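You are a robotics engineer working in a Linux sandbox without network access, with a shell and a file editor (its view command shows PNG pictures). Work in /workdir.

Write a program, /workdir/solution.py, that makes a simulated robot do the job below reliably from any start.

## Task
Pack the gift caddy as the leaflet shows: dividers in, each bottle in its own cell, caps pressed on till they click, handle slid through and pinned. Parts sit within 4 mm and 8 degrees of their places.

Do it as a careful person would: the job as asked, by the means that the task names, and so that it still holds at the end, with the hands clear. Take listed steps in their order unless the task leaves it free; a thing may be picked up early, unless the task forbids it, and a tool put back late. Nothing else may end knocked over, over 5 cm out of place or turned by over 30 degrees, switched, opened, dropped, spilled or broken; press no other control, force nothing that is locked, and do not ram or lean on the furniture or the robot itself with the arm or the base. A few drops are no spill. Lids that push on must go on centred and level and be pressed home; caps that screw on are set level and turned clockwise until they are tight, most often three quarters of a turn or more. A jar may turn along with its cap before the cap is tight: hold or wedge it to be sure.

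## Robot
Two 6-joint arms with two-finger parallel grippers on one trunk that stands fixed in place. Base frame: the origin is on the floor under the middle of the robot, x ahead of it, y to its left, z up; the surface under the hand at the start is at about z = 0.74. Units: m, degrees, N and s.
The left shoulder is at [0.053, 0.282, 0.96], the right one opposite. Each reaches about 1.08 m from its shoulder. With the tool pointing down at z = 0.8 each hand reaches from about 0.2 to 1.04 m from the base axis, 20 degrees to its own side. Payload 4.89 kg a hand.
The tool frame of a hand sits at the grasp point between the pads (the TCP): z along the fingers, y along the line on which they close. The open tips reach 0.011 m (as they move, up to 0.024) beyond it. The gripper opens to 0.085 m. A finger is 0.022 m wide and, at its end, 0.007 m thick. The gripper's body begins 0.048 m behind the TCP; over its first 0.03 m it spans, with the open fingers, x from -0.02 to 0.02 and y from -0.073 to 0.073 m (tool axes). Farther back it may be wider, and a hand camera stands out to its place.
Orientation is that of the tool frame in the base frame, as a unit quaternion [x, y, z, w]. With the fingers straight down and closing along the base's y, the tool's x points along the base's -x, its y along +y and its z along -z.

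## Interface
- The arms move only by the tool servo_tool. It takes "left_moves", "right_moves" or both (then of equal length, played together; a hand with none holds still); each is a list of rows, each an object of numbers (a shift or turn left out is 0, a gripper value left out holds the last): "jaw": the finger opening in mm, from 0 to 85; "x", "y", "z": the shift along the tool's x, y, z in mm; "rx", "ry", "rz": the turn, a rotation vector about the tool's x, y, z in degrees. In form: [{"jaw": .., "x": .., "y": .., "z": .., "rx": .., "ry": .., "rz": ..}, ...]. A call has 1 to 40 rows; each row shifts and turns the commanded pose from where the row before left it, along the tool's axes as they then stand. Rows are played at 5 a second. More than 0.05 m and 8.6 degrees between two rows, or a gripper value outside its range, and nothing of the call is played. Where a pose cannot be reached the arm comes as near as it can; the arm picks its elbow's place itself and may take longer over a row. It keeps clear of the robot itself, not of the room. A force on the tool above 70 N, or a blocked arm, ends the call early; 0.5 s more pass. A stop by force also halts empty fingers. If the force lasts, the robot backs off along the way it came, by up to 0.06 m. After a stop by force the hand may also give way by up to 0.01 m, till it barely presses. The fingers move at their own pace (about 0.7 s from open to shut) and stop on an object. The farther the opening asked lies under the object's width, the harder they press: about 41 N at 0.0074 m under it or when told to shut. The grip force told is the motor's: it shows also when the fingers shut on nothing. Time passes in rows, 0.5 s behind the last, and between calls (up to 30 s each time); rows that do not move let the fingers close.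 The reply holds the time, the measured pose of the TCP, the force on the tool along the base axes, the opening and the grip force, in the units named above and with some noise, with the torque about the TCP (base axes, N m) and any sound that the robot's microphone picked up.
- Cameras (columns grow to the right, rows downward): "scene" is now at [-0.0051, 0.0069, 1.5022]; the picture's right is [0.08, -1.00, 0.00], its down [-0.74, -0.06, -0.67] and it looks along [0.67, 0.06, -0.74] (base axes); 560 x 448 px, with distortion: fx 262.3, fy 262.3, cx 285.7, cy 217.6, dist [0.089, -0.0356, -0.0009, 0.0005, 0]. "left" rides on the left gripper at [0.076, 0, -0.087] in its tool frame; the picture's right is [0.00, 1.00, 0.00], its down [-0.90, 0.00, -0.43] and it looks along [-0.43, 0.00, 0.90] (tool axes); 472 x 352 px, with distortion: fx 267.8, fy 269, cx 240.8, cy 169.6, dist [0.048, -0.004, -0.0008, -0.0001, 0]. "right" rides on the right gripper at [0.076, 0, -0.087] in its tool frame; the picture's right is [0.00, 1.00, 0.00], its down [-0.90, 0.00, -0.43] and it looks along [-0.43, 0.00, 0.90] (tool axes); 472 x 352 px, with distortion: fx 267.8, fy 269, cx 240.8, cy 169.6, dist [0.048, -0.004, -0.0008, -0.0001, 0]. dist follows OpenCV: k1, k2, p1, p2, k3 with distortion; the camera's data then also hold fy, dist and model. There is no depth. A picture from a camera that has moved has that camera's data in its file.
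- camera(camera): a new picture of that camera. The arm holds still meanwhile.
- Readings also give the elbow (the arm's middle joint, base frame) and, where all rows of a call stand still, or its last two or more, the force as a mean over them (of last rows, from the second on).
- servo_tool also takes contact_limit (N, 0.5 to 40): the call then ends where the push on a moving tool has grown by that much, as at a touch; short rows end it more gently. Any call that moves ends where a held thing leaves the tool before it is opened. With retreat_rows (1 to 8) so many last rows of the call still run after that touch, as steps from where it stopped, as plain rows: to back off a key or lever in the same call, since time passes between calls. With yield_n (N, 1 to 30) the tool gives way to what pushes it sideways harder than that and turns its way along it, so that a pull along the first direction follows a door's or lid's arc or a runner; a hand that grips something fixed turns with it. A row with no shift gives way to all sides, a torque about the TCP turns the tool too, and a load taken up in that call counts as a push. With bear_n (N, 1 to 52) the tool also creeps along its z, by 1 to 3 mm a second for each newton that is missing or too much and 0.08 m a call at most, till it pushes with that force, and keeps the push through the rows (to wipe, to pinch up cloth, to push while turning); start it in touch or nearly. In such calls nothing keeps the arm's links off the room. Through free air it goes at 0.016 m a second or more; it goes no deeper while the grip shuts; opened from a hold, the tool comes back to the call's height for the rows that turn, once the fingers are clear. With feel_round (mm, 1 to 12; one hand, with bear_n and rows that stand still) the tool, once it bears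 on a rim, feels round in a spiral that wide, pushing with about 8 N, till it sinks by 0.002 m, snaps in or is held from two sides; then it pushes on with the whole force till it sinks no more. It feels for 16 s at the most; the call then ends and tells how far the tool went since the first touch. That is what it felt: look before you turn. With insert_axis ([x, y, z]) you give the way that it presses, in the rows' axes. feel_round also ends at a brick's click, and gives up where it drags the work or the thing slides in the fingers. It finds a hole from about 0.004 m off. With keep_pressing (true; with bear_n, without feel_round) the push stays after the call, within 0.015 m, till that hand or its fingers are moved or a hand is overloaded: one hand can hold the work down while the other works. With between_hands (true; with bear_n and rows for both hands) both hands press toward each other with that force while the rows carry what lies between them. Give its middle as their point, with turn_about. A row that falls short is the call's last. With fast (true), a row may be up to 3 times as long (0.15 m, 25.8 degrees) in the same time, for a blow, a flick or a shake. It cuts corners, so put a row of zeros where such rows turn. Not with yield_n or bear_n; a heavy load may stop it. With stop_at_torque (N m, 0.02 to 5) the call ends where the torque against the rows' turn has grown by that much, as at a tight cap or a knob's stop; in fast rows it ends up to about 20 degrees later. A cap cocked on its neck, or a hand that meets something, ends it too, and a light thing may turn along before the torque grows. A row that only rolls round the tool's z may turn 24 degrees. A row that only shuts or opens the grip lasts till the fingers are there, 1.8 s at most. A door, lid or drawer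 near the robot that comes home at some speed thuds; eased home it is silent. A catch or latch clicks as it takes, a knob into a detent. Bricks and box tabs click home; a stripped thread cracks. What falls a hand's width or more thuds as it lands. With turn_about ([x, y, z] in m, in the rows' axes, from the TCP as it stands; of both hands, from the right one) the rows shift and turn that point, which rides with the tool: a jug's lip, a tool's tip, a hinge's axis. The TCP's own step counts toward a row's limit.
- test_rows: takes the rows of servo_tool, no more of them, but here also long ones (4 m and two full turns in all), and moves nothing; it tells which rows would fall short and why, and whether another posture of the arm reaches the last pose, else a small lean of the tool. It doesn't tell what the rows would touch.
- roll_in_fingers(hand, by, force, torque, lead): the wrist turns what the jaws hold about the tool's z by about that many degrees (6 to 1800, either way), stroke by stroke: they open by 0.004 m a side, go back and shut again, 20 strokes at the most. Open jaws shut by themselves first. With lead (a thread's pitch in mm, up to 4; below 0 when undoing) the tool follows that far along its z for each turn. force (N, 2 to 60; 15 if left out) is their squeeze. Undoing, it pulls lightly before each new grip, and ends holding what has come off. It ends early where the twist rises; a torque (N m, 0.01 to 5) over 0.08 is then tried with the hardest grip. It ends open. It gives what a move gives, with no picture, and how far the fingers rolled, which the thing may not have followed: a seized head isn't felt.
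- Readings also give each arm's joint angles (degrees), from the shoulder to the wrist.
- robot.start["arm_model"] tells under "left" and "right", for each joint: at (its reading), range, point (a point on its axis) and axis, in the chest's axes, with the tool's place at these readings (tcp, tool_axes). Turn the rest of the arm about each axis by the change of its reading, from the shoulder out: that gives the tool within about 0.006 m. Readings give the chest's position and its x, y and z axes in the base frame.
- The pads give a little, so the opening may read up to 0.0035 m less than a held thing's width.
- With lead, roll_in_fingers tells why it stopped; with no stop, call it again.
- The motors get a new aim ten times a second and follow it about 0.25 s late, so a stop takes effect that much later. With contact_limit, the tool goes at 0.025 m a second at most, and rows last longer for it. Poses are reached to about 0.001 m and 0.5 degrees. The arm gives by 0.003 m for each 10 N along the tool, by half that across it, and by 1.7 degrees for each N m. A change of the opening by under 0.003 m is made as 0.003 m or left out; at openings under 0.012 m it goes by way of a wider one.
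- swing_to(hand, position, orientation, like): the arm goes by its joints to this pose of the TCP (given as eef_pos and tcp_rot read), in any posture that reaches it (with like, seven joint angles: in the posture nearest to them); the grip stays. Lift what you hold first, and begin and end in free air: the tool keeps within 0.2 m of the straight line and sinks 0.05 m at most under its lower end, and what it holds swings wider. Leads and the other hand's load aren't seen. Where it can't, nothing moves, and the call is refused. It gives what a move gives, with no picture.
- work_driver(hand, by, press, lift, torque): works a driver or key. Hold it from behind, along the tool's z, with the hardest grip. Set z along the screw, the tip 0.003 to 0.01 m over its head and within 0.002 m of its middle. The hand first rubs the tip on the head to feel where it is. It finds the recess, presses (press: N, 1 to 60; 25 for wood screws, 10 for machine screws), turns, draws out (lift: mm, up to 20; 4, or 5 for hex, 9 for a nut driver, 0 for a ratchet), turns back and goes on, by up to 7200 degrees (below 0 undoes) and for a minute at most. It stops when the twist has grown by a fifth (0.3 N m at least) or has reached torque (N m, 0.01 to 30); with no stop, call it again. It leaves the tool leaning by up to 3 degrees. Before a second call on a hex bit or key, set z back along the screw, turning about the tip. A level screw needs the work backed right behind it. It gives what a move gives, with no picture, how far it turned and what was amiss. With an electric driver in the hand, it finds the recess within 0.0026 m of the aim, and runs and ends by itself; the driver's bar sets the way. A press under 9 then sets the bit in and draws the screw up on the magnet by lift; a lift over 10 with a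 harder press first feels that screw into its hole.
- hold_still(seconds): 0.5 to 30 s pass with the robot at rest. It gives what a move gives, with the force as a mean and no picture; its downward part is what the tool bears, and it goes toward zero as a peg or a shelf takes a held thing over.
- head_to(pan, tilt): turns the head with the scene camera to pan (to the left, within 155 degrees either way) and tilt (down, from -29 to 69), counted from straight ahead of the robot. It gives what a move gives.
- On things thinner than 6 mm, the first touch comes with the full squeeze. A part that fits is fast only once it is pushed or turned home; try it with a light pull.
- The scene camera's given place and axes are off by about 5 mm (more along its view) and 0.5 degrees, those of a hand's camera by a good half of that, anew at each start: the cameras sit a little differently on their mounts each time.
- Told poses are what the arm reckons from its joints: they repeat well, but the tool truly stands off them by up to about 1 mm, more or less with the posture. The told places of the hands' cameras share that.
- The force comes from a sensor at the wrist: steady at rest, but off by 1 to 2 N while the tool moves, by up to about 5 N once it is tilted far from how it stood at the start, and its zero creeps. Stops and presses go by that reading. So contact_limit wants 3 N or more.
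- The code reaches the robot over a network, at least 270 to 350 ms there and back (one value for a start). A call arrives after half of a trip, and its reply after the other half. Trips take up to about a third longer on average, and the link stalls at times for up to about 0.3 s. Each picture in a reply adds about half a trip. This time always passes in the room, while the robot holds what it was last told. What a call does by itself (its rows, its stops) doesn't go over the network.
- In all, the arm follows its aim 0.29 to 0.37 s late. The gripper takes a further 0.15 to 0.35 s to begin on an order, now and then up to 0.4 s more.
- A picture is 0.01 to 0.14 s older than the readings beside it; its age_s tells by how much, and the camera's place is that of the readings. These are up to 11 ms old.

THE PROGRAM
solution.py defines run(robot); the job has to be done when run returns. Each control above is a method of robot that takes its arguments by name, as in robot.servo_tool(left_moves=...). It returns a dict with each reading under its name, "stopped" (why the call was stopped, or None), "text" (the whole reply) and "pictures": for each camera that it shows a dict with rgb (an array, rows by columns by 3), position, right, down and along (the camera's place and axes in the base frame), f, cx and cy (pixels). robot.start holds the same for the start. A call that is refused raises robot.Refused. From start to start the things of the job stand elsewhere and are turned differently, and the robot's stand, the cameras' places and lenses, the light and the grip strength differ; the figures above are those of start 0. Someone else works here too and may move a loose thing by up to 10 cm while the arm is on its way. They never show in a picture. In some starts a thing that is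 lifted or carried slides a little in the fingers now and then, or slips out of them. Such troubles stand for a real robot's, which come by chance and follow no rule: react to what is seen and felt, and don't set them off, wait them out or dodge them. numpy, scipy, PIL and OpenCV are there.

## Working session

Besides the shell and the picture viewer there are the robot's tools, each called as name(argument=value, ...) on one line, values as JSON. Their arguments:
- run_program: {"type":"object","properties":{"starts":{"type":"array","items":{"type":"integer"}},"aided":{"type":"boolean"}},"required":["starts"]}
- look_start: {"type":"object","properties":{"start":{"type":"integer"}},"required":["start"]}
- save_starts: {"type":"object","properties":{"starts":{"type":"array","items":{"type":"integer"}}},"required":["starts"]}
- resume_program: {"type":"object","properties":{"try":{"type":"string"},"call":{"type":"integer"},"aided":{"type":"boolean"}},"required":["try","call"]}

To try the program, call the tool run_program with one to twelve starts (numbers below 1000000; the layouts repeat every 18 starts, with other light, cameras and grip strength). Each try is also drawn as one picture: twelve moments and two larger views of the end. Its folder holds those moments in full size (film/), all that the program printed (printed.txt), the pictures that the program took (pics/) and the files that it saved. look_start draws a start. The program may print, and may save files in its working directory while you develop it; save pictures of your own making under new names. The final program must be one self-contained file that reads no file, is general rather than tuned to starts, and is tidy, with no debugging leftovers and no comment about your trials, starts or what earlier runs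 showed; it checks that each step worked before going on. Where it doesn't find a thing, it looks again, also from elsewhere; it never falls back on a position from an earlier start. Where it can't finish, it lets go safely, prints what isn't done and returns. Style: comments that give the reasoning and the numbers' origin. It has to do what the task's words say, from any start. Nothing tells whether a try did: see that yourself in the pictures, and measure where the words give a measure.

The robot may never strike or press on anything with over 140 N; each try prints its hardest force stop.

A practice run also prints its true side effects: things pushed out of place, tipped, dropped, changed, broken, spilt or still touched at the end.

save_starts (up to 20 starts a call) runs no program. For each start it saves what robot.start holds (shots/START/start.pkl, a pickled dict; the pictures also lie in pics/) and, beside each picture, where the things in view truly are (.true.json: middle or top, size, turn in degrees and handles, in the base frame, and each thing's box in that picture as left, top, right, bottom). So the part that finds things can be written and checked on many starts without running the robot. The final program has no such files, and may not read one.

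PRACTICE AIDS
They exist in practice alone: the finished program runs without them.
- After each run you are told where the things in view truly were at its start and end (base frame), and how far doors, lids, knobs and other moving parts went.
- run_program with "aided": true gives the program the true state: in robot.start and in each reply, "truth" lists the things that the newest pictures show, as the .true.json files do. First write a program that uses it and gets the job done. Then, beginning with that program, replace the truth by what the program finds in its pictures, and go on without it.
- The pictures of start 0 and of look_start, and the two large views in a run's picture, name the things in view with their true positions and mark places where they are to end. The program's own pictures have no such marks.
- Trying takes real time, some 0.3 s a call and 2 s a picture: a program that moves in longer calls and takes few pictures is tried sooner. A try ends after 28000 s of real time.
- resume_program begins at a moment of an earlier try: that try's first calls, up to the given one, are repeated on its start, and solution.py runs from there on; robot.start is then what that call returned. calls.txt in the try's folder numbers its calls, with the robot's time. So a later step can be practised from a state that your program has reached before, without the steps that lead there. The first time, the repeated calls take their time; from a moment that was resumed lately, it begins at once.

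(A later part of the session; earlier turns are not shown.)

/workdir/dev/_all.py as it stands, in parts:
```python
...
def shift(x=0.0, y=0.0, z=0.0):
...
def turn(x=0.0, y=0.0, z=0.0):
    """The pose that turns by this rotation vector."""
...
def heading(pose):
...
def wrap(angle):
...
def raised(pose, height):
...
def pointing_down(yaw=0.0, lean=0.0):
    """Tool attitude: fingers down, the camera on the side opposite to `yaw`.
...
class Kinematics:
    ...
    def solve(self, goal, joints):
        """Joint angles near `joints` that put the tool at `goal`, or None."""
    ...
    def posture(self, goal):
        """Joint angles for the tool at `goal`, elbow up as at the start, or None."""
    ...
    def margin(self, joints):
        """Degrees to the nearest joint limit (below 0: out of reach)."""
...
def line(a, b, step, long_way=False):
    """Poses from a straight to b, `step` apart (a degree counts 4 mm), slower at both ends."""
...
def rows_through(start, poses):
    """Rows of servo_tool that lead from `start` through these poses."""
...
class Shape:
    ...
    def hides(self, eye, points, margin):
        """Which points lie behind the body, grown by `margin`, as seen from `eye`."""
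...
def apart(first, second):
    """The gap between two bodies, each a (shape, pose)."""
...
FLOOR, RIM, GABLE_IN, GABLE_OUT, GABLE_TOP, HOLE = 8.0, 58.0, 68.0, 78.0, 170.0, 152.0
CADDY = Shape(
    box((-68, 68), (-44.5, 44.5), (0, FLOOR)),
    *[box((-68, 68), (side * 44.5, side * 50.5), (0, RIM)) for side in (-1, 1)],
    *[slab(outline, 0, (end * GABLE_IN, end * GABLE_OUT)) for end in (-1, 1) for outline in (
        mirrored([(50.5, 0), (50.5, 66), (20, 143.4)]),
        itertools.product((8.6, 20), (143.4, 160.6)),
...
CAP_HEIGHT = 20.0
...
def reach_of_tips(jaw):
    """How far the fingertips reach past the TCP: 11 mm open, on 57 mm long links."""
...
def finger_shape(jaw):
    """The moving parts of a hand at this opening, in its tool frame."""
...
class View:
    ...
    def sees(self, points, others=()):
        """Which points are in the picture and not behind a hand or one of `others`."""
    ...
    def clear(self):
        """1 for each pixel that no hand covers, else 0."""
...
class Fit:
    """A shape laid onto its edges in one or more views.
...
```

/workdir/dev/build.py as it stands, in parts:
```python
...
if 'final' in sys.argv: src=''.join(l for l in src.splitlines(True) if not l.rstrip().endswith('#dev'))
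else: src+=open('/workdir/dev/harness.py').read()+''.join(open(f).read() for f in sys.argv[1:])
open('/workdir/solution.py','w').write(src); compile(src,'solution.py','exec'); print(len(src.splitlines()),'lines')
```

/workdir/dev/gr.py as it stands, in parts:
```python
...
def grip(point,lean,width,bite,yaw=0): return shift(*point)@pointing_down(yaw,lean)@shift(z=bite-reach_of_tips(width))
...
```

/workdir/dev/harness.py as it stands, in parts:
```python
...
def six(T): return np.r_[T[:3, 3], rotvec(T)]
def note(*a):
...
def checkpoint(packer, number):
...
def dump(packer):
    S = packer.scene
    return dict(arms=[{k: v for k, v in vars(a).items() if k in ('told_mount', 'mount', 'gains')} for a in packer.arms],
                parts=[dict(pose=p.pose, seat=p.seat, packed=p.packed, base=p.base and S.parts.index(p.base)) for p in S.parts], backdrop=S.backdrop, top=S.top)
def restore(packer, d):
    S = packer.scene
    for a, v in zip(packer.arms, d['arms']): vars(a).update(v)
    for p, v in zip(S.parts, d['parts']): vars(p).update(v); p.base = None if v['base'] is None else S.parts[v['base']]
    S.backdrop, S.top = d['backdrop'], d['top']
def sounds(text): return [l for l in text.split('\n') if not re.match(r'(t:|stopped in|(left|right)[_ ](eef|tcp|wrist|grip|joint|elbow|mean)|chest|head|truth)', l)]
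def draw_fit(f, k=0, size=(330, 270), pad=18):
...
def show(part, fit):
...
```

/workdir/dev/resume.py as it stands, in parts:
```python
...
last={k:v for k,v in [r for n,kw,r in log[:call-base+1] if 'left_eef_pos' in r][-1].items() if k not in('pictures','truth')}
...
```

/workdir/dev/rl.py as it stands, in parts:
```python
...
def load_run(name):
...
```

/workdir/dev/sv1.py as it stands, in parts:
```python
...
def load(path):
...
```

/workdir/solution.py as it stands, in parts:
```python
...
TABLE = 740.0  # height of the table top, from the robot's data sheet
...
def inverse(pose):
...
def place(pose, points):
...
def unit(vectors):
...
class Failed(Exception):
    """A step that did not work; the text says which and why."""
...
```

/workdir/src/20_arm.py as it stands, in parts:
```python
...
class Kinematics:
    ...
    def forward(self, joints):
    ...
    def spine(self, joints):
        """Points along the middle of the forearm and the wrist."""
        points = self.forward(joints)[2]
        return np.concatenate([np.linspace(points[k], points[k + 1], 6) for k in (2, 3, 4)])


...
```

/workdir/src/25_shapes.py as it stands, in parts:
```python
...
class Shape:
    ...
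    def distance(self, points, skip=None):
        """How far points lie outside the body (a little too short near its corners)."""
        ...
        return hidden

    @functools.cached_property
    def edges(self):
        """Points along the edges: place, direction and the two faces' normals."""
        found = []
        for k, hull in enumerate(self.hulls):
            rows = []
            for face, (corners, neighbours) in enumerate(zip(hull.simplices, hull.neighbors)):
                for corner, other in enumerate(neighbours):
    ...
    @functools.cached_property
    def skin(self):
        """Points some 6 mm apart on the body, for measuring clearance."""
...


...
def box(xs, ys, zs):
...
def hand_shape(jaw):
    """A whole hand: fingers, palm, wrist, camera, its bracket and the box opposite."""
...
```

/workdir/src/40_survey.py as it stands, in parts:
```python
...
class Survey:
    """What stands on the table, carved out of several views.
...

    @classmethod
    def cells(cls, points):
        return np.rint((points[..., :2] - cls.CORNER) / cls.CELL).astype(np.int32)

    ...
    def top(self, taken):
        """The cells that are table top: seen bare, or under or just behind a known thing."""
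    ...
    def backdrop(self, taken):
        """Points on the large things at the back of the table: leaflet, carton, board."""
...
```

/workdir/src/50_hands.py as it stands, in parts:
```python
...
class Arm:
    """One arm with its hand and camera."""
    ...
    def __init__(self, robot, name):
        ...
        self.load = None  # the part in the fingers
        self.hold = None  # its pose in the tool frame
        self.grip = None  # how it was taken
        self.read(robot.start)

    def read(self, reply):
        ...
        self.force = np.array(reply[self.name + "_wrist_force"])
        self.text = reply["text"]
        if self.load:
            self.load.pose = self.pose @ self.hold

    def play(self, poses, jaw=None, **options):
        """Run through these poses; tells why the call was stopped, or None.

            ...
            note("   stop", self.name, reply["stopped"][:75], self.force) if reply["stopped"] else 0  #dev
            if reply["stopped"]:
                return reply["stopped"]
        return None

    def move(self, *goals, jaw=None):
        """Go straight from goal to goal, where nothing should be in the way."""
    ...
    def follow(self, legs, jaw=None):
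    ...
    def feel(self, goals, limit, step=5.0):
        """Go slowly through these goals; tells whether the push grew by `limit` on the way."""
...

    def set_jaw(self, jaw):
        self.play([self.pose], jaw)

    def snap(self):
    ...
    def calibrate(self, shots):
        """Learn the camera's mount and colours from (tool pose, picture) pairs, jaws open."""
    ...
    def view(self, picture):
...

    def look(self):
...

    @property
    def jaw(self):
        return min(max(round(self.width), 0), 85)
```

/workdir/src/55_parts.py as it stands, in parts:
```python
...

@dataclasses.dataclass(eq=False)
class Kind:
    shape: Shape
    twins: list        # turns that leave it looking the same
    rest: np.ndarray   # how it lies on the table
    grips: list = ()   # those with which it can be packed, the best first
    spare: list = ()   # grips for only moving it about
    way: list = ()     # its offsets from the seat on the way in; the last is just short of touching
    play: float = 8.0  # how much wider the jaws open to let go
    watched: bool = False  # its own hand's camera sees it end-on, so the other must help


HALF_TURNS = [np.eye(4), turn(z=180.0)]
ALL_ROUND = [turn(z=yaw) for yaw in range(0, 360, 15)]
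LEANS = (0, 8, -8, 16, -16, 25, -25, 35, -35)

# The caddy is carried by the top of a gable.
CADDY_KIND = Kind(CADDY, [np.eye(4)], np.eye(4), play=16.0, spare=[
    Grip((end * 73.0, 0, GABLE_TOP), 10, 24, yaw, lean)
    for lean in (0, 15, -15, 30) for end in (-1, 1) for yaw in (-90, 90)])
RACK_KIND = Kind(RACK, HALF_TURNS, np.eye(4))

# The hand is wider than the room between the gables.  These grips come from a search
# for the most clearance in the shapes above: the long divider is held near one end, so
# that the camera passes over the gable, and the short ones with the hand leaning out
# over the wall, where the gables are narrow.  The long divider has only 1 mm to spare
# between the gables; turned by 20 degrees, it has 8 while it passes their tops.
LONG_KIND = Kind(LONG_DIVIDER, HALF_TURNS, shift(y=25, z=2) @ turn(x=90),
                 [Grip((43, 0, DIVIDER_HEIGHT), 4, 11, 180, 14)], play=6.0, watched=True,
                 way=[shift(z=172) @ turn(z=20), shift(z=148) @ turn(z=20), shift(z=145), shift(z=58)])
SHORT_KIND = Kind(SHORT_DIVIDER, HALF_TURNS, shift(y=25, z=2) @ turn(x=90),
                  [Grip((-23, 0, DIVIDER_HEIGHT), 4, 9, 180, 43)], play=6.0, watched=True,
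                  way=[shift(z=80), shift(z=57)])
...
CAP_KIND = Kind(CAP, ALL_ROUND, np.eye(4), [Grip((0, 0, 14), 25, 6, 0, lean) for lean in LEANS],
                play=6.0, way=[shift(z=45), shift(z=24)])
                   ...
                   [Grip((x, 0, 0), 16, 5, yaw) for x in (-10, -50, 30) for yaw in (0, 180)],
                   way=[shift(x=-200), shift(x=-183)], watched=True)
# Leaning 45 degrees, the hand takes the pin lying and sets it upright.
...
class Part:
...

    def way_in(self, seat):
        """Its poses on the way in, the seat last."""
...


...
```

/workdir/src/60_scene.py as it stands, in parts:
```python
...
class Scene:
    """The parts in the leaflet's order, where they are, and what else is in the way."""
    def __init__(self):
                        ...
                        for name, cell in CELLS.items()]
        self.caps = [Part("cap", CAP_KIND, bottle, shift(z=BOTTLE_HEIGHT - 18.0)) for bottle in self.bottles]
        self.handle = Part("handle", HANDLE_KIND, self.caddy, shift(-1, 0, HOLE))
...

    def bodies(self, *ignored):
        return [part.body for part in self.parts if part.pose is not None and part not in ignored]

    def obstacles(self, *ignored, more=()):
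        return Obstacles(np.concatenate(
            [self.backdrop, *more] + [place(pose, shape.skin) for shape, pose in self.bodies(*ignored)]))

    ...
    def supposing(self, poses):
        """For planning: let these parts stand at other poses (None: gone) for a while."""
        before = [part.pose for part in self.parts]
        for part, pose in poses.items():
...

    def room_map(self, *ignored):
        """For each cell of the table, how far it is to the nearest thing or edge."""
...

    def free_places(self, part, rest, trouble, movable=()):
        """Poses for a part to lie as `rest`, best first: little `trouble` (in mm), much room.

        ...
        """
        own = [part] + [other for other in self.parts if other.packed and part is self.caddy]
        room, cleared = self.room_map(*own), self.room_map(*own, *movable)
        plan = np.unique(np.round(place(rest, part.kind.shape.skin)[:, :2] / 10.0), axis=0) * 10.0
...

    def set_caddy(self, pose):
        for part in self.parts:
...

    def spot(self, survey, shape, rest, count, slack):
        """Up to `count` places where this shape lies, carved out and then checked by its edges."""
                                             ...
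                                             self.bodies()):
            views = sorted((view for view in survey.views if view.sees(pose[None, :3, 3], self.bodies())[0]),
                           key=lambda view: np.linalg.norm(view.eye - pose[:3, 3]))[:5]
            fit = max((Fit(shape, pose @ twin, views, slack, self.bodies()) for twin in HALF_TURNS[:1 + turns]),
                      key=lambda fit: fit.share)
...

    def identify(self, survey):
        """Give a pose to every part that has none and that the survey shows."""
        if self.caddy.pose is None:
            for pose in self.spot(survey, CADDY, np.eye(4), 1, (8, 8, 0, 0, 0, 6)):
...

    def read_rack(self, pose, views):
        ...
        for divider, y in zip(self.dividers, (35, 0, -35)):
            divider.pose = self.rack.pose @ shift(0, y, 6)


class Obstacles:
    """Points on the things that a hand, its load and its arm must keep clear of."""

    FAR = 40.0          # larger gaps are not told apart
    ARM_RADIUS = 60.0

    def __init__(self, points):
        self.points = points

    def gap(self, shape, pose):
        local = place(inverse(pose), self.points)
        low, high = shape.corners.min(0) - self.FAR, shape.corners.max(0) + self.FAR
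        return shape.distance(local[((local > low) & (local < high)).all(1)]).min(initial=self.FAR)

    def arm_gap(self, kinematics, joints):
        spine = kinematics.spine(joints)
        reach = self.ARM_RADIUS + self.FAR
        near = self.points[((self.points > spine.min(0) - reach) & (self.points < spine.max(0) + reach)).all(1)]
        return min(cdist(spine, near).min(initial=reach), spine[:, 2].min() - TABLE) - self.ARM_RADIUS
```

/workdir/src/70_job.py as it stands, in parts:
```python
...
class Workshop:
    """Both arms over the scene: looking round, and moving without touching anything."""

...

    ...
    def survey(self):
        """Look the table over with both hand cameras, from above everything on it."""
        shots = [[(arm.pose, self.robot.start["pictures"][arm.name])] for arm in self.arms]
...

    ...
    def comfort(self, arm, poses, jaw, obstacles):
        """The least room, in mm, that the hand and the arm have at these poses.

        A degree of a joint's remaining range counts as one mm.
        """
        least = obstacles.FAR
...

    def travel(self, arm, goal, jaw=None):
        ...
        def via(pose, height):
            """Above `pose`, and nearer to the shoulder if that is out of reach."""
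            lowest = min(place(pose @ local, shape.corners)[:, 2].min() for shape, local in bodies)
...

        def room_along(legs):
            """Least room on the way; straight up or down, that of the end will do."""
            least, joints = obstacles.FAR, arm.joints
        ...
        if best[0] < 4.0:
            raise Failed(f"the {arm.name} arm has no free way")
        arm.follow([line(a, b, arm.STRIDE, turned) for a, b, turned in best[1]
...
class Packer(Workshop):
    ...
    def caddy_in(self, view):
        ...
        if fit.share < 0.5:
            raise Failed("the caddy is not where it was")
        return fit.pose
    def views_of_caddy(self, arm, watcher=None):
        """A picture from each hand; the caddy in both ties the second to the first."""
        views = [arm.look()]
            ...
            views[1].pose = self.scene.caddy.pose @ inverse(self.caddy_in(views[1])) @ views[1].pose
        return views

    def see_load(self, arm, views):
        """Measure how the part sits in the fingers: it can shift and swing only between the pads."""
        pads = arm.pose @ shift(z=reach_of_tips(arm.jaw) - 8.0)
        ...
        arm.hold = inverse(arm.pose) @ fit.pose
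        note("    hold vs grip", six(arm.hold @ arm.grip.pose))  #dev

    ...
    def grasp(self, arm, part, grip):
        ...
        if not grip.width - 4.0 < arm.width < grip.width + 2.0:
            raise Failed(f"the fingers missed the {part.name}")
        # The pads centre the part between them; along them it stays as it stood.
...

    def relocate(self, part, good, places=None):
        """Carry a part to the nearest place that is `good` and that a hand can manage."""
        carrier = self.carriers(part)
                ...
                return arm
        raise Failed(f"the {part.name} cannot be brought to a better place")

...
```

```bash
cd /workdir
python3 - <<'E'
import re
def sub(p,a,b,n=1):
    s=open(p).read(); assert a in s,(p,a); open(p,'w').write(s.replace(a,b) if n==0 else s.replace(a,b,n))
sub('src/20_arm.py','''        """Points along the middle of the forearm and the wrist."""
        points = self.forward(joints)[2]
        return np.concatenate([np.linspace(points[k], points[k + 1], 6) for k in (2, 3, 4)])''','''        """Points along the middle of the forearm and the wrist, and then of the hand."""
        tool, _, points = self.forward(joints)
        # The wrist's last two axes meet 238 mm behind the TCP.
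        corner, flange, tip = place(tool, [(0, 0, -238), (0, 0, -180), (0, 0, 0)])
        links = [np.linspace(a, b, count) for a, b, count in (
            (points[2], points[3], 8), (points[3], points[4], 4), (points[4], corner, 4))]
        return np.concatenate(links), np.linspace(flange, tip, 5)''')
sub('src/60_scene.py','''    def obstacles(self, *ignored, more=()):
        return Obstacles(np.concatenate(
            [self.backdrop, *more] + [place(pose, shape.skin) for shape, pose in self.bodies(*ignored)]))''','''    def obstacles(self, *ignored):
        return Obstacles(np.concatenate(
            [self.backdrop] + [place(pose, shape.skin) for shape, pose in self.bodies(*ignored)]))''')
s=open('src/60_scene.py').read()
s=s[:s.index('class Obstacles:')]+'''class Obstacles:
    """Points on the things that a hand, its load and its arm must keep clear of."""

    FAR = 40.0          # larger gaps are not told apart
    ARM_RADIUS = 60.0
    GUARD = 130.0       # the robot itself stops an arm's middle line about this far from the other's

    def __init__(self, points):
        self.points, self.spines = points, []

    def add_arm(self, arm, pose, joints):
        """Count the other arm in, standing so."""
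        links, hand = arm.kinematics.spine(joints)
        ball = self.ARM_RADIUS * unit(np.array(box(*[(-1, 0, 1)] * 3), float))
        skins = [place(pose, hand_shape(arm.jaw).skin[::3]), (links[:, None] + ball).reshape(-1, 3)]
        if arm.load:
            skins.append(place(pose @ arm.hold, arm.load.kind.shape.skin))
        self.points = np.concatenate([self.points] + skins)
        self.spines.append((links, hand))
        return self

    def gap(self, shape, pose):
        corners = place(pose, shape.bounds)
        near = self.within(corners, self.FAR)
        local = place(inverse(pose), near)
        close = (local > shape.bounds[0] - self.FAR) & (local < shape.bounds[-1] + self.FAR)
        return shape.distance(local[close.all(1)]).min(initial=self.FAR)

    def within(self, points, reach):
        return self.points[((self.points > points.min(0) - reach) & (self.points < points.max(0) + reach)).all(1)]

    def arm_gap(self, kinematics, joints):
        links, hand = kinematics.spine(joints)
        reach = self.ARM_RADIUS + self.FAR
        gaps = [cdist(links, self.within(links, reach)).min(initial=reach) - self.ARM_RADIUS,
                links[:, 2].min() - TABLE - self.ARM_RADIUS]
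        for other_links, other_hand in self.spines:
            gaps += [cdist(np.r_[links, hand], other_links).min() - self.GUARD,
                     cdist(links, other_hand).min() - self.GUARD]
        return min(gaps)
'''
s=s.replace("BOTTLE_HEIGHT - 18.0","BOTTLE_HEIGHT - 17.0")
open('src/60_scene.py','w').write(s)
sub('src/25_shapes.py','''    @functools.cached_property
    def edges(self):''','''    @functools.cached_property
    def bounds(self):
        """The corners of the box round it, the lowest first and the highest last."""
        return np.array(box(*zip(self.corners.min(0), self.corners.max(0))))

    @functools.cached_property
    def edges(self):''')
s=open('src/50_hands.py').read()
a=s.index('    def skin(self'); b=s.index('    def set_jaw')
s=s[:a]+s[b:]
s=s.replace('''        self.text = reply["text"]
''','''        self.clicked |= any(sound in str(reply.get("heard")) for sound in ("snap", "click"))
''').replace('''        self.grip = None  # how it was taken
''','''        self.grip = None  # how it was taken
        self.clicked = False
''')
s=s.replace('''            if reply["stopped"]:
                return reply["stopped"]
        return None''','''            if self.load and self.width < 0.5 * self.grip.width:
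                part, self.load = self.load, None
                raise Failed(f"the {part.name} slipped out of the fingers")
            if reply["stopped"]:
                return reply["stopped"]
            if "out of reach" in reply["text"] and gap(self.pose, poses[:first + 40][-1])[0] > 5.0:
                raise Failed(f"the {self.name} arm fell short")
        return None''')
open('src/50_hands.py','w').write(s)
E
python3 - <<'E'
import pickle
log=pickle.load(open('/workdir/runs/009_start7/log.pkl','rb'))
print([ (k,v) for k,v in log[186-88][2].items() if 'heard' in k])
E
python3 dev/fits.py 008_start0 4 5 6 8; python3 dev/fits.py 008_start7 4 5 15 25 p$(ls runs/008_start7/pics/*left.png | sed -n 9p | xargs basename | cut -c1-3); ls runs/008_start7/pics/*.png | sed -n 18,40p | xargs -n1 basename | tr '\n' ' '
```

```text
[('heard', 'snap')]
029_right.png 035_right.png 038_right.png 044_right.png 048_left.png 056_left.png 057_right.png 061_left.png 062_right.png 067_left.png 068_right.png 073_left.png 080_left.png 081_right.png 083_left.png 084_right.png 089_left.png 090_right.png 094_right.png 101_right.png 104_right.png 108_right.png 111_right.png 
```

View /workdir/pics/a.png

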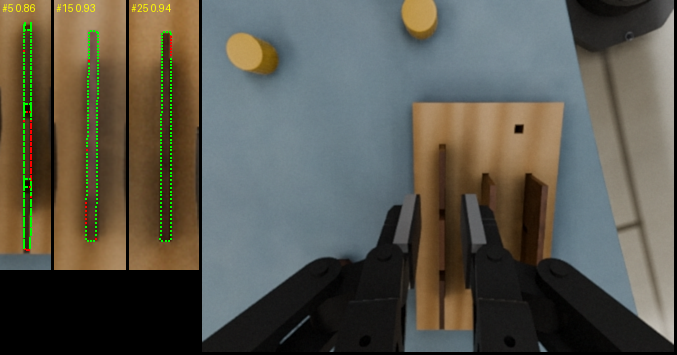

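```bash
cd /workdir && python3 - <<'E'
def sub(p,a,b):
    s=open(p).read(); assert a in s,(p,a); open(p,'w').write(s.replace(a,b,1))
def between(p,a,b,new):
    s=open(p).read(); i=s.index(a); j=s.index(b,i) if b else len(s); open(p,'w').write(s[:i]+new+s[j:])
between('src/55_parts.py','@dataclasses.dataclass(eq=False)\nclass Part:','    def way_in','''@dataclasses.dataclass(eq=False)
class Part:
    name: str
    kind: Kind
    base: "Part" = None       # the part that takes it
    seat: np.ndarray = None   # its place in that part's frame
    holder: object = None     # the hand or the part that carries it now; None is the table
    local: np.ndarray = None  # its pose in the holder's frame; None while it is not found
    done: bool = False

    @property
    def pose(self):
        if self.holder is None or self.local is None:
            return self.local
        return None if self.holder.pose is None else self.holder.pose @ self.local

    @pose.setter
    def pose(self, pose):
        self.local = pose if self.holder is None or pose is None else inverse(self.holder.pose) @ pose

    def put(self, holder, pose):
        self.holder = holder
        self.pose = pose

    def rides_on(self, other):
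        return self is other or isinstance(self.holder, Part) and self.holder.rides_on(other)

    @property
    def body(self):
        return self.kind.shape, self.pose

''')
H='src/50_hands.py'
sub(H,'''        self.hold = None  # its pose in the tool frame
''','')
sub(H,'''        if self.load:
            self.load.pose = self.pose @ self.hold

    def play''','''
    @property
    def hold(self):
        """The load's pose in the tool frame."""
        return self.load.local

    def play''')
sub(H,'''        if self.load:
            self.load.pose = self.pose @ self.hold
        return view''','''        return view''')
sub(H,'''                part, self.load = self.load, None
''','''                part, self.load = self.load, None
                part.put(None, None)
''')
S='src/60_scene.py'
between(S,'    def bodies(self','    def obstacles','''    def bodies(self, *ignored):
        """The (shape, pose) of each known part, but for these and what they carry."""
        return [part.body for part in self.parts
                if part.pose is not None and not any(map(part.rides_on, ignored))]

''')
between(S,'        before = [part.pose','    def room_map','''        before = [(part.holder, part.local) for part in poses]
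        for part, pose in poses.items():
            part.put(None, pose)
        yield
        for part, (holder, local) in zip(poses, before):
            part.holder, part.local = holder, local

''')
sub(S,'''        own = [part] + [other for other in self.parts if other.packed and part is self.caddy]
        room, cleared = self.room_map(*own), self.room_map(*own, *movable)''','''        room, cleared = self.room_map(part), self.room_map(part, *movable)''')
between(S,'    def set_caddy','    def spot','')
sub(S,'''            views = sorted((view for view in survey.views if view.sees(pose[None, :3, 3], self.bodies())[0]),
                           key=lambda view: np.linalg.norm(view.eye - pose[:3, 3]))[:5]
''','''            views = survey.best_views(pose, self.bodies())
''')
sub('src/40_survey.py','''    @classmethod
    def cells''','''    def best_views(self, pose, others):
        """The five nearest views in which nothing hides this place."""
        views = [view for view in self.views if view.sees(pose[None, :3, 3], others)[0]]
        return sorted(views, key=lambda view: np.linalg.norm(view.eye - pose[:3, 3]))[:5]

    @classmethod
    def cells''')
sub(S,'''        """Give a pose to every part that has none and that the survey shows."""
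''','''        """Forget the parts that are no longer where they were, and search for all that are missing."""
        for part in self.parts:
            if part.holder is None and part.pose is not None:
                fit = self.fit_on_table(part, survey.best_views(part.pose, self.bodies(part)), 4.0)
                note("  still there", part.name, round(fit.share, 2))  #dev
                part.pose = fit.pose if fit.share > 0.55 else None
''')
sub(S,'''    def identify(self''','''    def fit_on_table(self, part, views, slack):
        """Fit a part that can only have slid and turned on what it stands on."""
        upright_and_round = part.kind.twins is ALL_ROUND and abs(part.pose[2, 2]) > 0.9
        return Fit(*part.body, views, (slack, slack, 0, 0, 0, 0 if upright_and_round else slack),
                   self.bodies(part), shift(*part.pose[:3, 3]))

    def identify(self''')
sub(S,'''            divider.pose = self.rack.pose @ shift(0, y, 6)''','''            if divider.local is None:
                divider.put(self.rack, self.rack.pose @ shift(0, y, 6))''')
sub('dev/harness.py','''dict(pose=p.pose, seat=p.seat, packed=p.packed, base=p.base and S.parts.index(p.base))''','''dict(local=p.local, seat=p.seat, done=p.done, holder=p.holder and S.parts.index(p.holder))''')
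sub('dev/harness.py','''p.base = None if v['base'] is None else S.parts[v['base']]''','''p.holder = None if v['holder'] is None else S.parts[v['holder']]''')
sub('dev/harness.py',"|chest|head|truth)","|chest|head|truth|(left|right) joints)")
E
cat > src/70_workshop.py <<'E'


# ---------------------------------------------------------------------------
# Getting about
# ---------------------------------------------------------------------------

class Workshop:
    """Both arms over the scene: looking round, and moving without touching anything."""

    # Poses of the left hand (x, y, z, yaw, lean) from which, with their mirror images
    # for the right one, each spot of the table is seen from several sides.
    OUTLOOKS = ((600, 330, 1100, 0, 20), (600, 330, 1100, 90, 0), (740, 330, 1090, 90, 25),
                (830, 330, 1090, 130, 25), (780, 300, 1090, 0, -5), (700, 330, 1090, -90, 20),
                (620, 300, 1080, -70, -20))
    MIDDLE = 75.0  # y of the middle of the laid table

    def __init__(self, robot):
        self.robot = robot
        self.arms = [Arm(robot, "left"), Arm(robot, "right")]
        self.scene = Scene()

    def move_both(self, goals):
        rows = {}
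        for arm, goal in zip(self.arms, goals):
            rows[arm.name + "_moves"] = rows_through(arm.pose, line(arm.pose, goal, arm.STRIDE))
            rows[arm.name + "_moves"][0]["jaw"] = 85.0
        count = max(map(len, rows.values())) + 1
        reply = self.robot.servo_tool(fast=True, **{
            name: moves + [{}] * (count - len(moves)) for name, moves in rows.items()})
        for arm in self.arms:
            arm.read(reply)

    def survey(self):
        """Look the table over with both hand cameras, from above everything on it."""
        shots = [[(arm.pose, arm.snap())] for arm in self.arms]
        for x, y, z, yaw, lean in self.OUTLOOKS:
            self.move_both([shift(x, self.MIDDLE + arm.side * (y - self.MIDDLE), z)
                            @ pointing_down(arm.side * yaw, lean) for arm in self.arms])
            for arm, taken in zip(self.arms, shots):
                taken.append((arm.pose, arm.snap()))
        self.move_both([self.parking(arm) for arm in self.arms])
        views = []
        for arm, taken in zip(self.arms, shots):
            if arm.mount is None:
                arm.calibrate(taken)
            views += [arm.view(picture)[1] for _, picture in taken]
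        survey = Survey(views)
        self.scene.identify(survey)
        self.scene.backdrop = survey.backdrop(self.scene.bodies())
        self.scene.top = survey.top(self.scene.bodies())
        note("survey: missing", [part.name for part in self.scene.parts if part.pose is None])  #dev

    @staticmethod
    def parking(arm):
        return shift(450, arm.side * 490, 1080) @ pointing_down()

    def other(self, arm):
        return self.arms[1 - self.arms.index(arm)]

    def park(self, arm):
        if max(gap(arm.pose, self.parking(arm))) > 20.0:
            self.travel(arm, self.parking(arm))

    def comfort(self, arm, poses, jaw, obstacles):
        """The least room, in mm, that the hand and the arm have at these poses.

        A degree of a joint's remaining range counts as one mm.
        """
        least = obstacles.FAR
        for pose in poses:
            least = min(least, obstacles.gap(hand_shape(jaw), pose))
            if least < 0.0:
                return least
            joints = arm.kinematics.posture(pose)
            least = min(least, arm.kinematics.margin(joints))
            if least < 0.0:
                return least
            least = min(least, obstacles.arm_gap(arm.kinematics, joints))
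        return least

    def route(self, arm, goal, jaw=None):
        """The legs of the lowest free way up, across and down to `goal`, or None."""
        other = self.other(arm)
        obstacles = self.scene.obstacles(arm.load).add_arm(other, other.pose, other.joints)
        bodies = [(hand_shape(max(arm.jaw, round(jaw or 0))), np.eye(4))]
        if arm.load:
            bodies.append((arm.load.kind.shape, arm.hold))

        def room(pose):
            return min(obstacles.gap(shape, pose @ local) for shape, local in bodies)

        def via(pose, height):
            """Above `pose`, and nearer to the shoulder if that is out of reach."""
            lowest = min(place(pose @ local, shape.corners)[:, 2].min() for shape, local in bodies)
            pose = raised(pose, max(TABLE + height - lowest, 0.0))
            for _ in range(8):
                joints = arm.kinematics.posture(pose)
                if joints is not None and joints[2] > 15.0:
                    break
                pose = shift(*(25.0 * unit(arm.kinematics.points[0] - pose[:3, 3])[:2])) @ pose
            return pose

        def room_along(legs):
            """Least room on the way; straight up or down, that of the end will do."""
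            least, joints = obstacles.FAR, arm.joints
            for leg, allowance in zip(legs, (18.0 - room(arm.pose), 0.0, 18.0 - room(goal))):
                for pose in leg:
                    joints = arm.kinematics.solve(pose, joints)
                    if arm.kinematics.margin(joints) < -3.0:
                        return -90.0
                    least = min(least, room(pose) + max(allowance, 0.0), obstacles.arm_gap(arm.kinematics, joints))
                    if least < 0.0:
                        return least
            return least

        # Someone may have moved a bottle, so long ways pass over bottle height anyway.
        near = np.linalg.norm((goal - arm.pose)[:2, 3]) < 40.0
        best = (-90.0, None)
        for height, long_way in itertools.product((0, 140, 190, 230, 320)[not near:], (False, True)):
            stops = [arm.pose, via(arm.pose, height), via(goal, height), goal]
            ways = list(zip(stops, stops[1:], (False, long_way, False)))
            least = room_along([line(a, b, 20.0, turned) for a, b, turned in ways])
            best = max(best, (least, ways), key=lambda option: option[0])
            if least > 15.0:
                break
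        note("  travel", arm.name, goal[:3, 3], "room", round(best[0]), "h", height, long_way)  #dev
        if best[0] < 4.0:
            return None
        return [line(a, b, arm.STRIDE, turned) for a, b, turned in best[1]
                if turned or max(gap(a, b)) > 0.01] or [[goal]]

    def travel(self, arm, goal, jaw=None):
        legs = self.route(arm, goal, jaw)
        if legs is None:
            raise Failed(f"the {arm.name} arm has no free way")
        arm.follow(legs, jaw)
E
cat > src/75_planner.py <<'E'


# ---------------------------------------------------------------------------
# Choosing hands, grips and places
# ---------------------------------------------------------------------------

class Planner(Workshop):

    HOVER = 60.0   # from this far above a grip the camera has the part in its middle
    OPENING = 16.0  # the jaws come down this much wider than the part

    def nearest_arms(self, pose):
        return sorted(self.arms, key=lambda arm: -arm.side * (pose[1, 3] - self.MIDDLE))

    def best_pick(self, arm, part, pose, grip, obstacles):
        """Of the sides from which a part at `pose` can be taken, the roomiest: (room, its pose)."""
        best, jaw = (-90.0, None), round(grip.width + self.OPENING)
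        for twin in part.kind.twins:
            tool = pose @ twin @ grip.pose
            level = abs(tool[2, 1]) < 0.14
            if level and tool[2, 2] < -0.5 and place(tool, hand_shape(jaw).corners)[:, 2].min() > TABLE:
                room = self.comfort(arm, [tool, raised(tool, self.HOVER)], jaw, obstacles)
                # Of equally roomy ones, that with the camera toward the robot turns the wrist least.
                best = max(best, (min(room, 20.0) - tool[0, 0], pose @ twin), key=lambda option: option[0])
        return best

    def best_seat(self, arm, part, grip, obstacles):
        """Of the ways round that a part may go in, the one with most room: (room, seat)."""
        best = (-90.0, None)
        for twin in part.kind.twins:
            poses = [pose @ grip.pose for pose in part.way_in(part.seat @ twin)[::-1]]
            if poses[0][2, 2] < -0.5:
                room = self.comfort(arm, poses, round(grip.width + part.kind.play), obstacles)
                best = max(best, (room, part.seat @ twin), key=lambda option: option[0])
        return best

    def plan(self, part, pose):
        """(arm, grip, pose, seat) with which a part at `pose` can be taken and packed, or None."""
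        obstacles = self.scene.obstacles(part)
        most, best = 2.0, None
        for arm, grip in itertools.product(self.nearest_arms(pose), part.kind.grips):
            taking, turned = self.best_pick(arm, part, pose, grip, obstacles)
            if taking > most:
                seating, seat = self.best_seat(arm, part, grip, obstacles)
                if min(taking, seating) > most:
                    most, best = min(taking, seating) + 0.5, (arm, grip, turned, seat)
                if most > 7.0:
                    break
        note("plan", part.name, round(most, 1), best and best[0].name)  #dev
        return best

    def lookouts(self, arm):
        """Poses from which the other hand sees this one's load go in from the side, the best first."""
        watcher, part = self.other(arm), arm.load
        way = part.way_in(part.seat)
        tools = [pose @ inverse(arm.hold) for pose in (way[-2], way[-1], way[0])]
        obstacles = self.scene.obstacles(part)
        for tool in tools:
            joints = arm.kinematics.posture(tool)
            obstacles.add_arm(arm, tool, arm.joints if joints is None else joints)
        edges = place(way[-2], part.kind.shape.edges[:, 0])
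        edges = edges[:: len(edges) // 60]
        target = (edges.mean(0) + place(self.scene.caddy.pose, (0, 0, 110))) / 2.0
        screens = self.scene.bodies(part) + [(hand_shape(arm.jaw), tools[0])]
        options = []
        for yaw, dip, distance in itertools.product(range(0, 360, 15), (25, 40), (280, 340, 400)):
            # The camera looks 25 degrees across its own tool.
            pose = pointing_down(yaw, dip - 65.0)
            camera = pose @ watcher.mount
            eye = target - distance * camera[:3, 2]
            pose[:3, 3] = eye - camera[:3, 3]
            across = abs(unit(edges.mean(0) - eye) @ tools[0][:3, 1])
            if across > 0.35:
                hidden = np.any([shape.hides(place(inverse(at), eye), place(inverse(at), edges), 1.0)
                                 for shape, at in screens], axis=0)
                options.append((across * (1.0 - hidden.mean()) * 280.0 / distance, pose))
        for worth, pose in sorted(options, key=lambda option: -option[0]):
            if worth > 0.2 and self.comfort(watcher, [pose], 85, obstacles) > 22.0:
                note("lookout", round(worth, 2))  #dev
                yield pose

    def serves(self, station, moved):
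        """Whether the rest of the job can be done with the caddy there and these parts moved."""
        scene = self.scene
        # Both arms bring bottles, so both must reach all cells with some range to spare.
        for arm, x in itertools.product(self.arms, (-GABLE_IN, GABLE_IN)):
            over = station @ shift(x, 0, 260.0) @ turn(z=-heading(station)) @ pointing_down()
            if arm.kinematics.margin(arm.kinematics.posture(over)) < 10.0:
                return False
        with scene.supposing({scene.caddy: station, **moved}):
            for part in [scene.pin, scene.handle] + scene.dividers[::-1]:
                # Only the dividers go in while the bottles still stand about.
                gone = scene.dividers if part in scene.dividers else scene.dividers + scene.bottles + scene.caps
                obstacles = scene.obstacles(part, *gone)
                with scene.supposing({scene.handle: station @ scene.handle.seat}):
                    if not part.done and self.best_seat(self.arms[0], part, part.kind.grips[0], obstacles)[0] < 3.0:
                        return False
        return True

    def carriers(self, part):
        """A function that tells how a part can be carried to a goal: (arm, grip, from, to) or None."""
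        obstacles = self.scene.obstacles(part)
        picks = [(arm, grip) + self.best_pick(arm, part, part.pose, grip, obstacles)
                 for grip in (*part.kind.spare, *part.kind.grips) for arm in self.nearest_arms(part.pose)]
        picks = sorted((pick for pick in picks if pick[2] > 3.0), key=lambda pick: -min(pick[2], 12.0))
        if not picks:
            raise Failed(f"no hand can take the {part.name} where it is")

        def carrier(goal):
            around = self.scene.obstacles(part)
            for arm, grip, _, pose in picks:
                room, turned = self.best_pick(arm, part, goal, grip, around)
                if room > 6.0:
                    return arm, grip, pose, turned
            return None

        return carrier

    def choose_station(self):
        """A good place for the caddy, and the parts that stand in its way there."""
        scene = self.scene
        carrier = self.carriers(scene.caddy)
        movable = [part for part in scene.bottles + scene.caps + [scene.pin]
                   if part.pose is not None and part.holder is None]
        # Handiest is the middle of the table, with the label toward the robot.
        for station in scene.free_places(scene.caddy, np.eye(4), lambda x, y, yaw: (
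                math.hypot(x - 660, y - self.MIDDLE) + 0.5 * abs(wrap(yaw + 90))), movable):
            in_the_way = {part: None for part in movable if apart((CADDY, station), part.body) < 18.0}
            if self.serves(station, in_the_way):
                with scene.supposing(in_the_way):
                    if carrier(station):
                        return station, in_the_way
        raise Failed("there is no room to work round the caddy")
E
cat > src/80_job.py <<'E'


# ---------------------------------------------------------------------------
# The job
# ---------------------------------------------------------------------------

class Packer(Planner):

    ATTEMPTS = 4

    # -- seeing

    def see(self, part, views, slack, frame=None):
        fit = Fit(*part.body, views, slack, self.scene.bodies(part), frame)
        show(part, fit)  #dev
        return fit

    def see_where_it_lies(self, part, view):
        """Correct a part's place from close by; tells by how much."""
        before = part.pose
        # A divider in the rack is seen edge-on, the rack itself plainly.
        anchor = part.holder or part
        fit = self.scene.fit_on_table(anchor, [view], 8.0)
        show(anchor, fit)  #dev
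        if fit.share < 0.6:
            raise Failed(f"the {anchor.name} is not where it was")
        anchor.pose = fit.pose
        if anchor is not part:
            fit = self.see(part, [view], (0.5, 1.5, 0, 0, 0, 1))
            if fit.share < 0.5:
                raise Failed(f"the {part.name} is not in the {anchor.name}")
            part.pose = fit.pose
        return max(gap(before, part.pose))

    def caddy_in(self, view):
        # Height and tilt are left a little free: they take up the arm's own errors.
        caddy = self.scene.caddy
        others = [part.body for part in self.scene.parts if part is not caddy and part.pose is not None]
        fit = Fit(*caddy.body, [view], (6, 6, 2, 0.4, 0.4, 4), others)
        show(caddy, fit)  #dev
        if fit.share < 0.55:
            raise Failed("the caddy is not where it was")
        return fit.pose

    def views_of_caddy(self, arm, watcher=None):
        """A picture from each hand; the caddy in both ties the second to the first."""
        caddy, views = self.scene.caddy, [arm.look()]
        caddy.pose = self.caddy_in(views[0])
        if watcher:
            views.append(watcher.look())
            views[1].hands.append((hand_shape(arm.jaw), arm.pose))
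            views[1].pose = caddy.pose @ inverse(self.caddy_in(views[1])) @ views[1].pose
        return views

    def see_load(self, arm, views):
        """Measure how the part sits in the fingers: it can shift and swing only between the pads."""
        pads = arm.pose @ shift(z=reach_of_tips(arm.jaw) - 8.0)
        fit = self.see(arm.load, views, (3, 0.3, 3, 0.3, 3, 0.3), pads)
        if fit.share < 0.7:
            wide = self.see(arm.load, views, (10, 0.3, 10, 0.3, 12, 0.3), pads)
            wide = Fit(arm.load.kind.shape, wide.pose, views, (3, 0.3, 3, 0.3, 3, 0.3),
                       self.scene.bodies(arm.load), pads)
            fit = max(fit, wide, key=lambda fit: fit.share)
        if fit.share < 0.5:
            raise Failed(f"the {arm.load.name} has slipped in the fingers")
        arm.load.pose = fit.pose
        note("    hold vs grip", six(arm.hold @ arm.grip.pose))  #dev

    # -- taking and leaving

    def grasp(self, arm, part, grip):
        """Look at a part from close above, then take it and lift it clear."""
        self.park(self.other(arm))
        for _ in range(3):
            self.travel(arm, raised(part.pose @ grip.pose, self.HOVER), jaw=grip.width + self.OPENING)
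            if self.see_where_it_lies(part, arm.look()) < 4.0:
                break
        tool = part.pose @ grip.pose
        arm.move(raised(tool, 32.0))
        if arm.feel([tool], 10.0):
            raise Failed(f"the fingers met something beside the {part.name}")
        arm.set_jaw(0.0)
        note("  grasp", six(inverse(tool) @ arm.pose), "w", round(arm.width, 1), arm.force)  #dev
        if not max(grip.width - 4.0, 0.5 * grip.width) < arm.width < grip.width + 2.0:
            arm.set_jaw(grip.width + self.OPENING)
            raise Failed(f"the fingers missed the {part.name}")
        # The pads centre the part between them; along them it stays as it stood.
        miss = (inverse(tool) @ arm.pose)[:3, 3]
        arm.load, arm.grip = part, grip
        part.holder, part.local = arm, shift(-miss[0], 0.0, -miss[2]) @ inverse(grip.pose)
        arm.move(raised(arm.pose, 25.0))

    def release(self, arm, holder, pose):
        part, arm.load = arm.load, None
        part.put(holder, pose)
        arm.set_jaw(arm.grip.width + part.kind.play)

    def put_down(self, arm, pose):
        self.see_load(arm, [arm.look()])
        self.travel(arm, raised(pose, 20.0) @ inverse(arm.hold))
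        self.see_load(arm, [arm.look()])
        arm.move(raised(pose, 8.0) @ inverse(arm.hold))
        arm.feel([raised(pose, -2.0) @ inverse(arm.hold)], 4.0, 2.0)
        note("  down", six(inverse(pose) @ arm.load.pose), arm.force)  #dev
        self.release(arm, None, pose)
        arm.move(raised(arm.pose, self.HOVER))

    def places_near(self, part):
        x0, y0 = part.pose[:2, 3]
        places = self.scene.free_places(part, part.kind.rest, lambda x, y, yaw: math.hypot(x - x0, y - y0))
        return itertools.islice(places, 3000)

    def relocate(self, part, good, places=None):
        """Carry a part to the nearest place that is `good` and that a hand can manage."""
        carrier = self.carriers(part)
        for goal in places or self.places_near(part):
            way = good(goal) and carrier(goal)
            if way:
                arm, grip, part.pose, goal = way
                note("relocate", part.name, goal[:2, 3], round(heading(goal)), arm.name)  #dev
                self.grasp(arm, part, grip)
                self.put_down(arm, goal)
                self.see_where_it_lies(part, arm.look())
                return
        raise Failed(f"the {part.name} cannot be brought to a better place")

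    def settle_caddy(self):
        scene = self.scene
        if self.serves(scene.caddy.pose, {}):
            return
        station, in_the_way = self.choose_station()
        for part in list(in_the_way):
            self.relocate(part, lambda pose: apart((CADDY, station), (part.kind.shape, pose)) > 40.0
                          and self.serves(station, {**in_the_way, part: pose}))
            del in_the_way[part]
        self.relocate(scene.caddy, lambda pose: True, [station])

    # -- packing

    def post_watcher(self, arm):
        """Bring the other hand's camera round to the side, if there is room for it."""
        watcher = self.other(arm)
        for pose in itertools.islice(self.lookouts(arm), 6):
            legs = self.route(watcher, pose, 85.0)
            if legs:
                watcher.follow(legs, 85.0)
                return watcher
        return None

    def align(self, arm, watcher):
        """Look at the load and at what takes it; gives the tool's poses on the way in."""
        part = arm.load
        views = self.views_of_caddy(arm, watcher)
        if part.base is not self.scene.caddy:
            fit = self.see(part.base, views, (2, 2, 0.5, 0, 0, 0))
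            if fit.share < 0.5:
                raise Failed(f"the {part.base.name} is not in its place")
            part.base.pose = fit.pose
        self.see_load(arm, views)
        note("  off", six(inverse(part.base.pose @ part.seat) @ part.pose))  #dev
        return [pose @ inverse(arm.hold) for pose in part.way_in(part.seat)]

    def push_home(self, arm, gate, seat, search):
        """Slide the load from the gate to its seat; tells whether it got there."""
        kind = arm.load.kind
        inward, length = unit((seat - gate)[:3, 3]), gap(gate, seat)[0]

        def depth():
            return (arm.pose - gate)[:3, 3] @ inward

        for _ in range(5):
            # Slowly where it enters and where it ends, and 2 mm on, to be sure of the end.
            before, poses, stops = depth(), [arm.pose], ((3, 3), (16, 2), (length - 5, 5), (length + 2, 2))
            for distance, step in stops:
                if distance > before + 1.0:
                    poses += line(poses[-1], shift(*(inward * distance)) @ gate, step)
            arm.play(poses[1:], contact_limit=kind.push)
            note("  end", six(inverse(arm.load.base.pose @ arm.load.seat) @ arm.load.pose), arm.force)  #dev
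            if depth() > length - 4.0:
                return True
            # A mere graze lets it go on at the next push.
            if depth() < before + 1.5:
                if not search:
                    break
                search = False
                before = arm.pose
                arm.play([arm.pose] * 2, bear_n=10.0, feel_round=4.0,
                         insert_axis=(inward @ arm.pose[:3, :3]).tolist())
                moved = (arm.pose - before)[:3, 3]
                gate = shift(*(moved - inward * (moved @ inward))) @ gate
                note("  felt", moved)  #dev
        return False

    def insert(self, arm, watcher):
        part = arm.load
        for attempt in range(4):
            tools = self.align(arm, watcher)
            if not arm.feel(tools[:-1], 8.0):
                gate, seat = self.align(arm, watcher)[-2:]
                if self.push_home(arm, gate, seat, search=attempt > 0):
                    self.release(arm, part.base, part.base.pose @ part.seat)
                    arm.move(shift(*(-4.0 * unit((seat - gate)[:3, 3]))) @ raised(arm.pose, self.HOVER))
                    return
            back = min(range(len(tools) - 1), key=lambda k: gap(tools[k], arm.pose)[0])
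            arm.feel(tools[back::-1], 20.0)
        raise Failed(f"the {part.name} does not go in")

    def check_seated(self, arm, part, watcher):
        fit = self.see(part, self.views_of_caddy(arm, watcher), (2, 2, 4, 0, 0, 0))
        if fit.share < 0.5:
            part.put(None, None)
            raise Failed(f"the {part.name} is not in its place")
        part.pose = fit.pose

    def press_cap(self, arm, cap):
        """Press with the shut fingertips: in the grip the pads would slide from 25 N on."""
        # The hand keeps the attitude in which it brought the cap, as that has room.
        over = shift(*(place(cap.pose, (0, 0, CAP_HEIGHT)) - arm.pose[:3, 3])) @ arm.pose
        tips = place(over, finger_shape(0).corners)
        lowest = tips[tips[:, 2] < tips[:, 2].min() + 1.0].mean(0)
        touch = shift(*(over[:3, 3] - lowest)) @ over
        arm.move(raised(touch, 40.0), jaw=0.0)
        arm.move(raised(touch, 8.0))
        rest = arm.force[2]
        arm.feel([raised(touch, -3.0)], 8.0, 2.0)
        # The arm gives 3 mm for each 10 N, so each of these steps adds about 10 N.
        for _ in range(8):
            note("  press", arm.pose[2, 3] - touch[2, 3], arm.force, arm.clicked)  #dev
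            if arm.clicked or arm.force[2] - rest > 50.0:
                break
            arm.feel([raised(arm.pose, -2.5)], 20.0, 1.5)
        arm.move(raised(touch, self.HOVER))
        if not arm.clicked:
            raise Failed("a cap does not click")

    def pack(self, part):
        if part.pose is None:
            raise Failed(f"the {part.name} is not to be seen")
        plan = self.plan(part, part.pose)
        if plan is None:
            self.relocate(part, lambda pose: self.plan(part, pose))
            plan = self.plan(part, part.pose)
        arm, grip, part.pose, part.seat = plan
        self.grasp(arm, part, grip)
        self.travel(arm, part.way_in(part.seat)[0] @ inverse(arm.hold))
        watcher = self.post_watcher(arm) if part.kind.watched else None
        arm.clicked = False
        self.insert(arm, watcher)
        self.check_seated(arm, part, watcher)
        if part.kind is CAP_KIND:
            self.press_cap(arm, part)
        part.done = True

    # -- when something goes wrong

    def recover(self):
        """Empty the hands, take them out of the way and look at everything anew."""
        for arm in self.arms:
            if arm.load:
                raise SystemError("holding")
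        for arm in sorted(self.arms, key=lambda arm: -arm.pose[2, 3]):
            self.park(arm)
        self.survey()

    def persist(self, step):
        for attempt in range(self.ATTEMPTS):
            try:
                return step()
            except (Failed, self.robot.Refused) as trouble:
                print(f"Trying again, as {trouble}.")
                note("TROUBLE", trouble)  #dev
                dev_look(self)  #dev
                self.recover()
        raise Failed("gave up")

    def steps(self):
        scene = self.scene
        return [self.survey] + [functools.partial(self.persist, step) for step in [self.settle_caddy] + [
            functools.partial(self.pack, part) for part in scene.parts[2:]]] + [
            functools.partial(self.park, arm) for arm in self.arms]


def run(robot):
    packer = Packer(robot)
    for number, step in enumerate(packer.steps()):
        checkpoint(packer, number)  #dev
        step()
E
rm src/70_job.py
python3 - <<'E'
def sub(p,a,b):
    s=open(p).read(); assert a in s,(p,a); open(p,'w').write(s.replace(a,b,1))
sub('/workdir/src/55_parts.py',"    watched: bool = False","    push: float = 8.0  # N at which a push on the way in is given up\n    watched: bool = False")
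sub('/workdir/src/55_parts.py',"way=[shift(x=-200), shift(x=-183)], watched=True","way=[shift(x=-200), shift(x=-183)], push=5.0, watched=True")
sub('/workdir/src/50_hands.py',"        self.clicked = False\n","        self.clicked = False\n        self.told_mount = self.mount = self.gains = None\n")
open('/workdir/dev/harness.py','a').write('''def dev_look(packer):
    for c in ('left','right','scene'): packer.robot.camera(camera=c)
''')
E
python3 dev/build.py
```

```text
1763 lines
```

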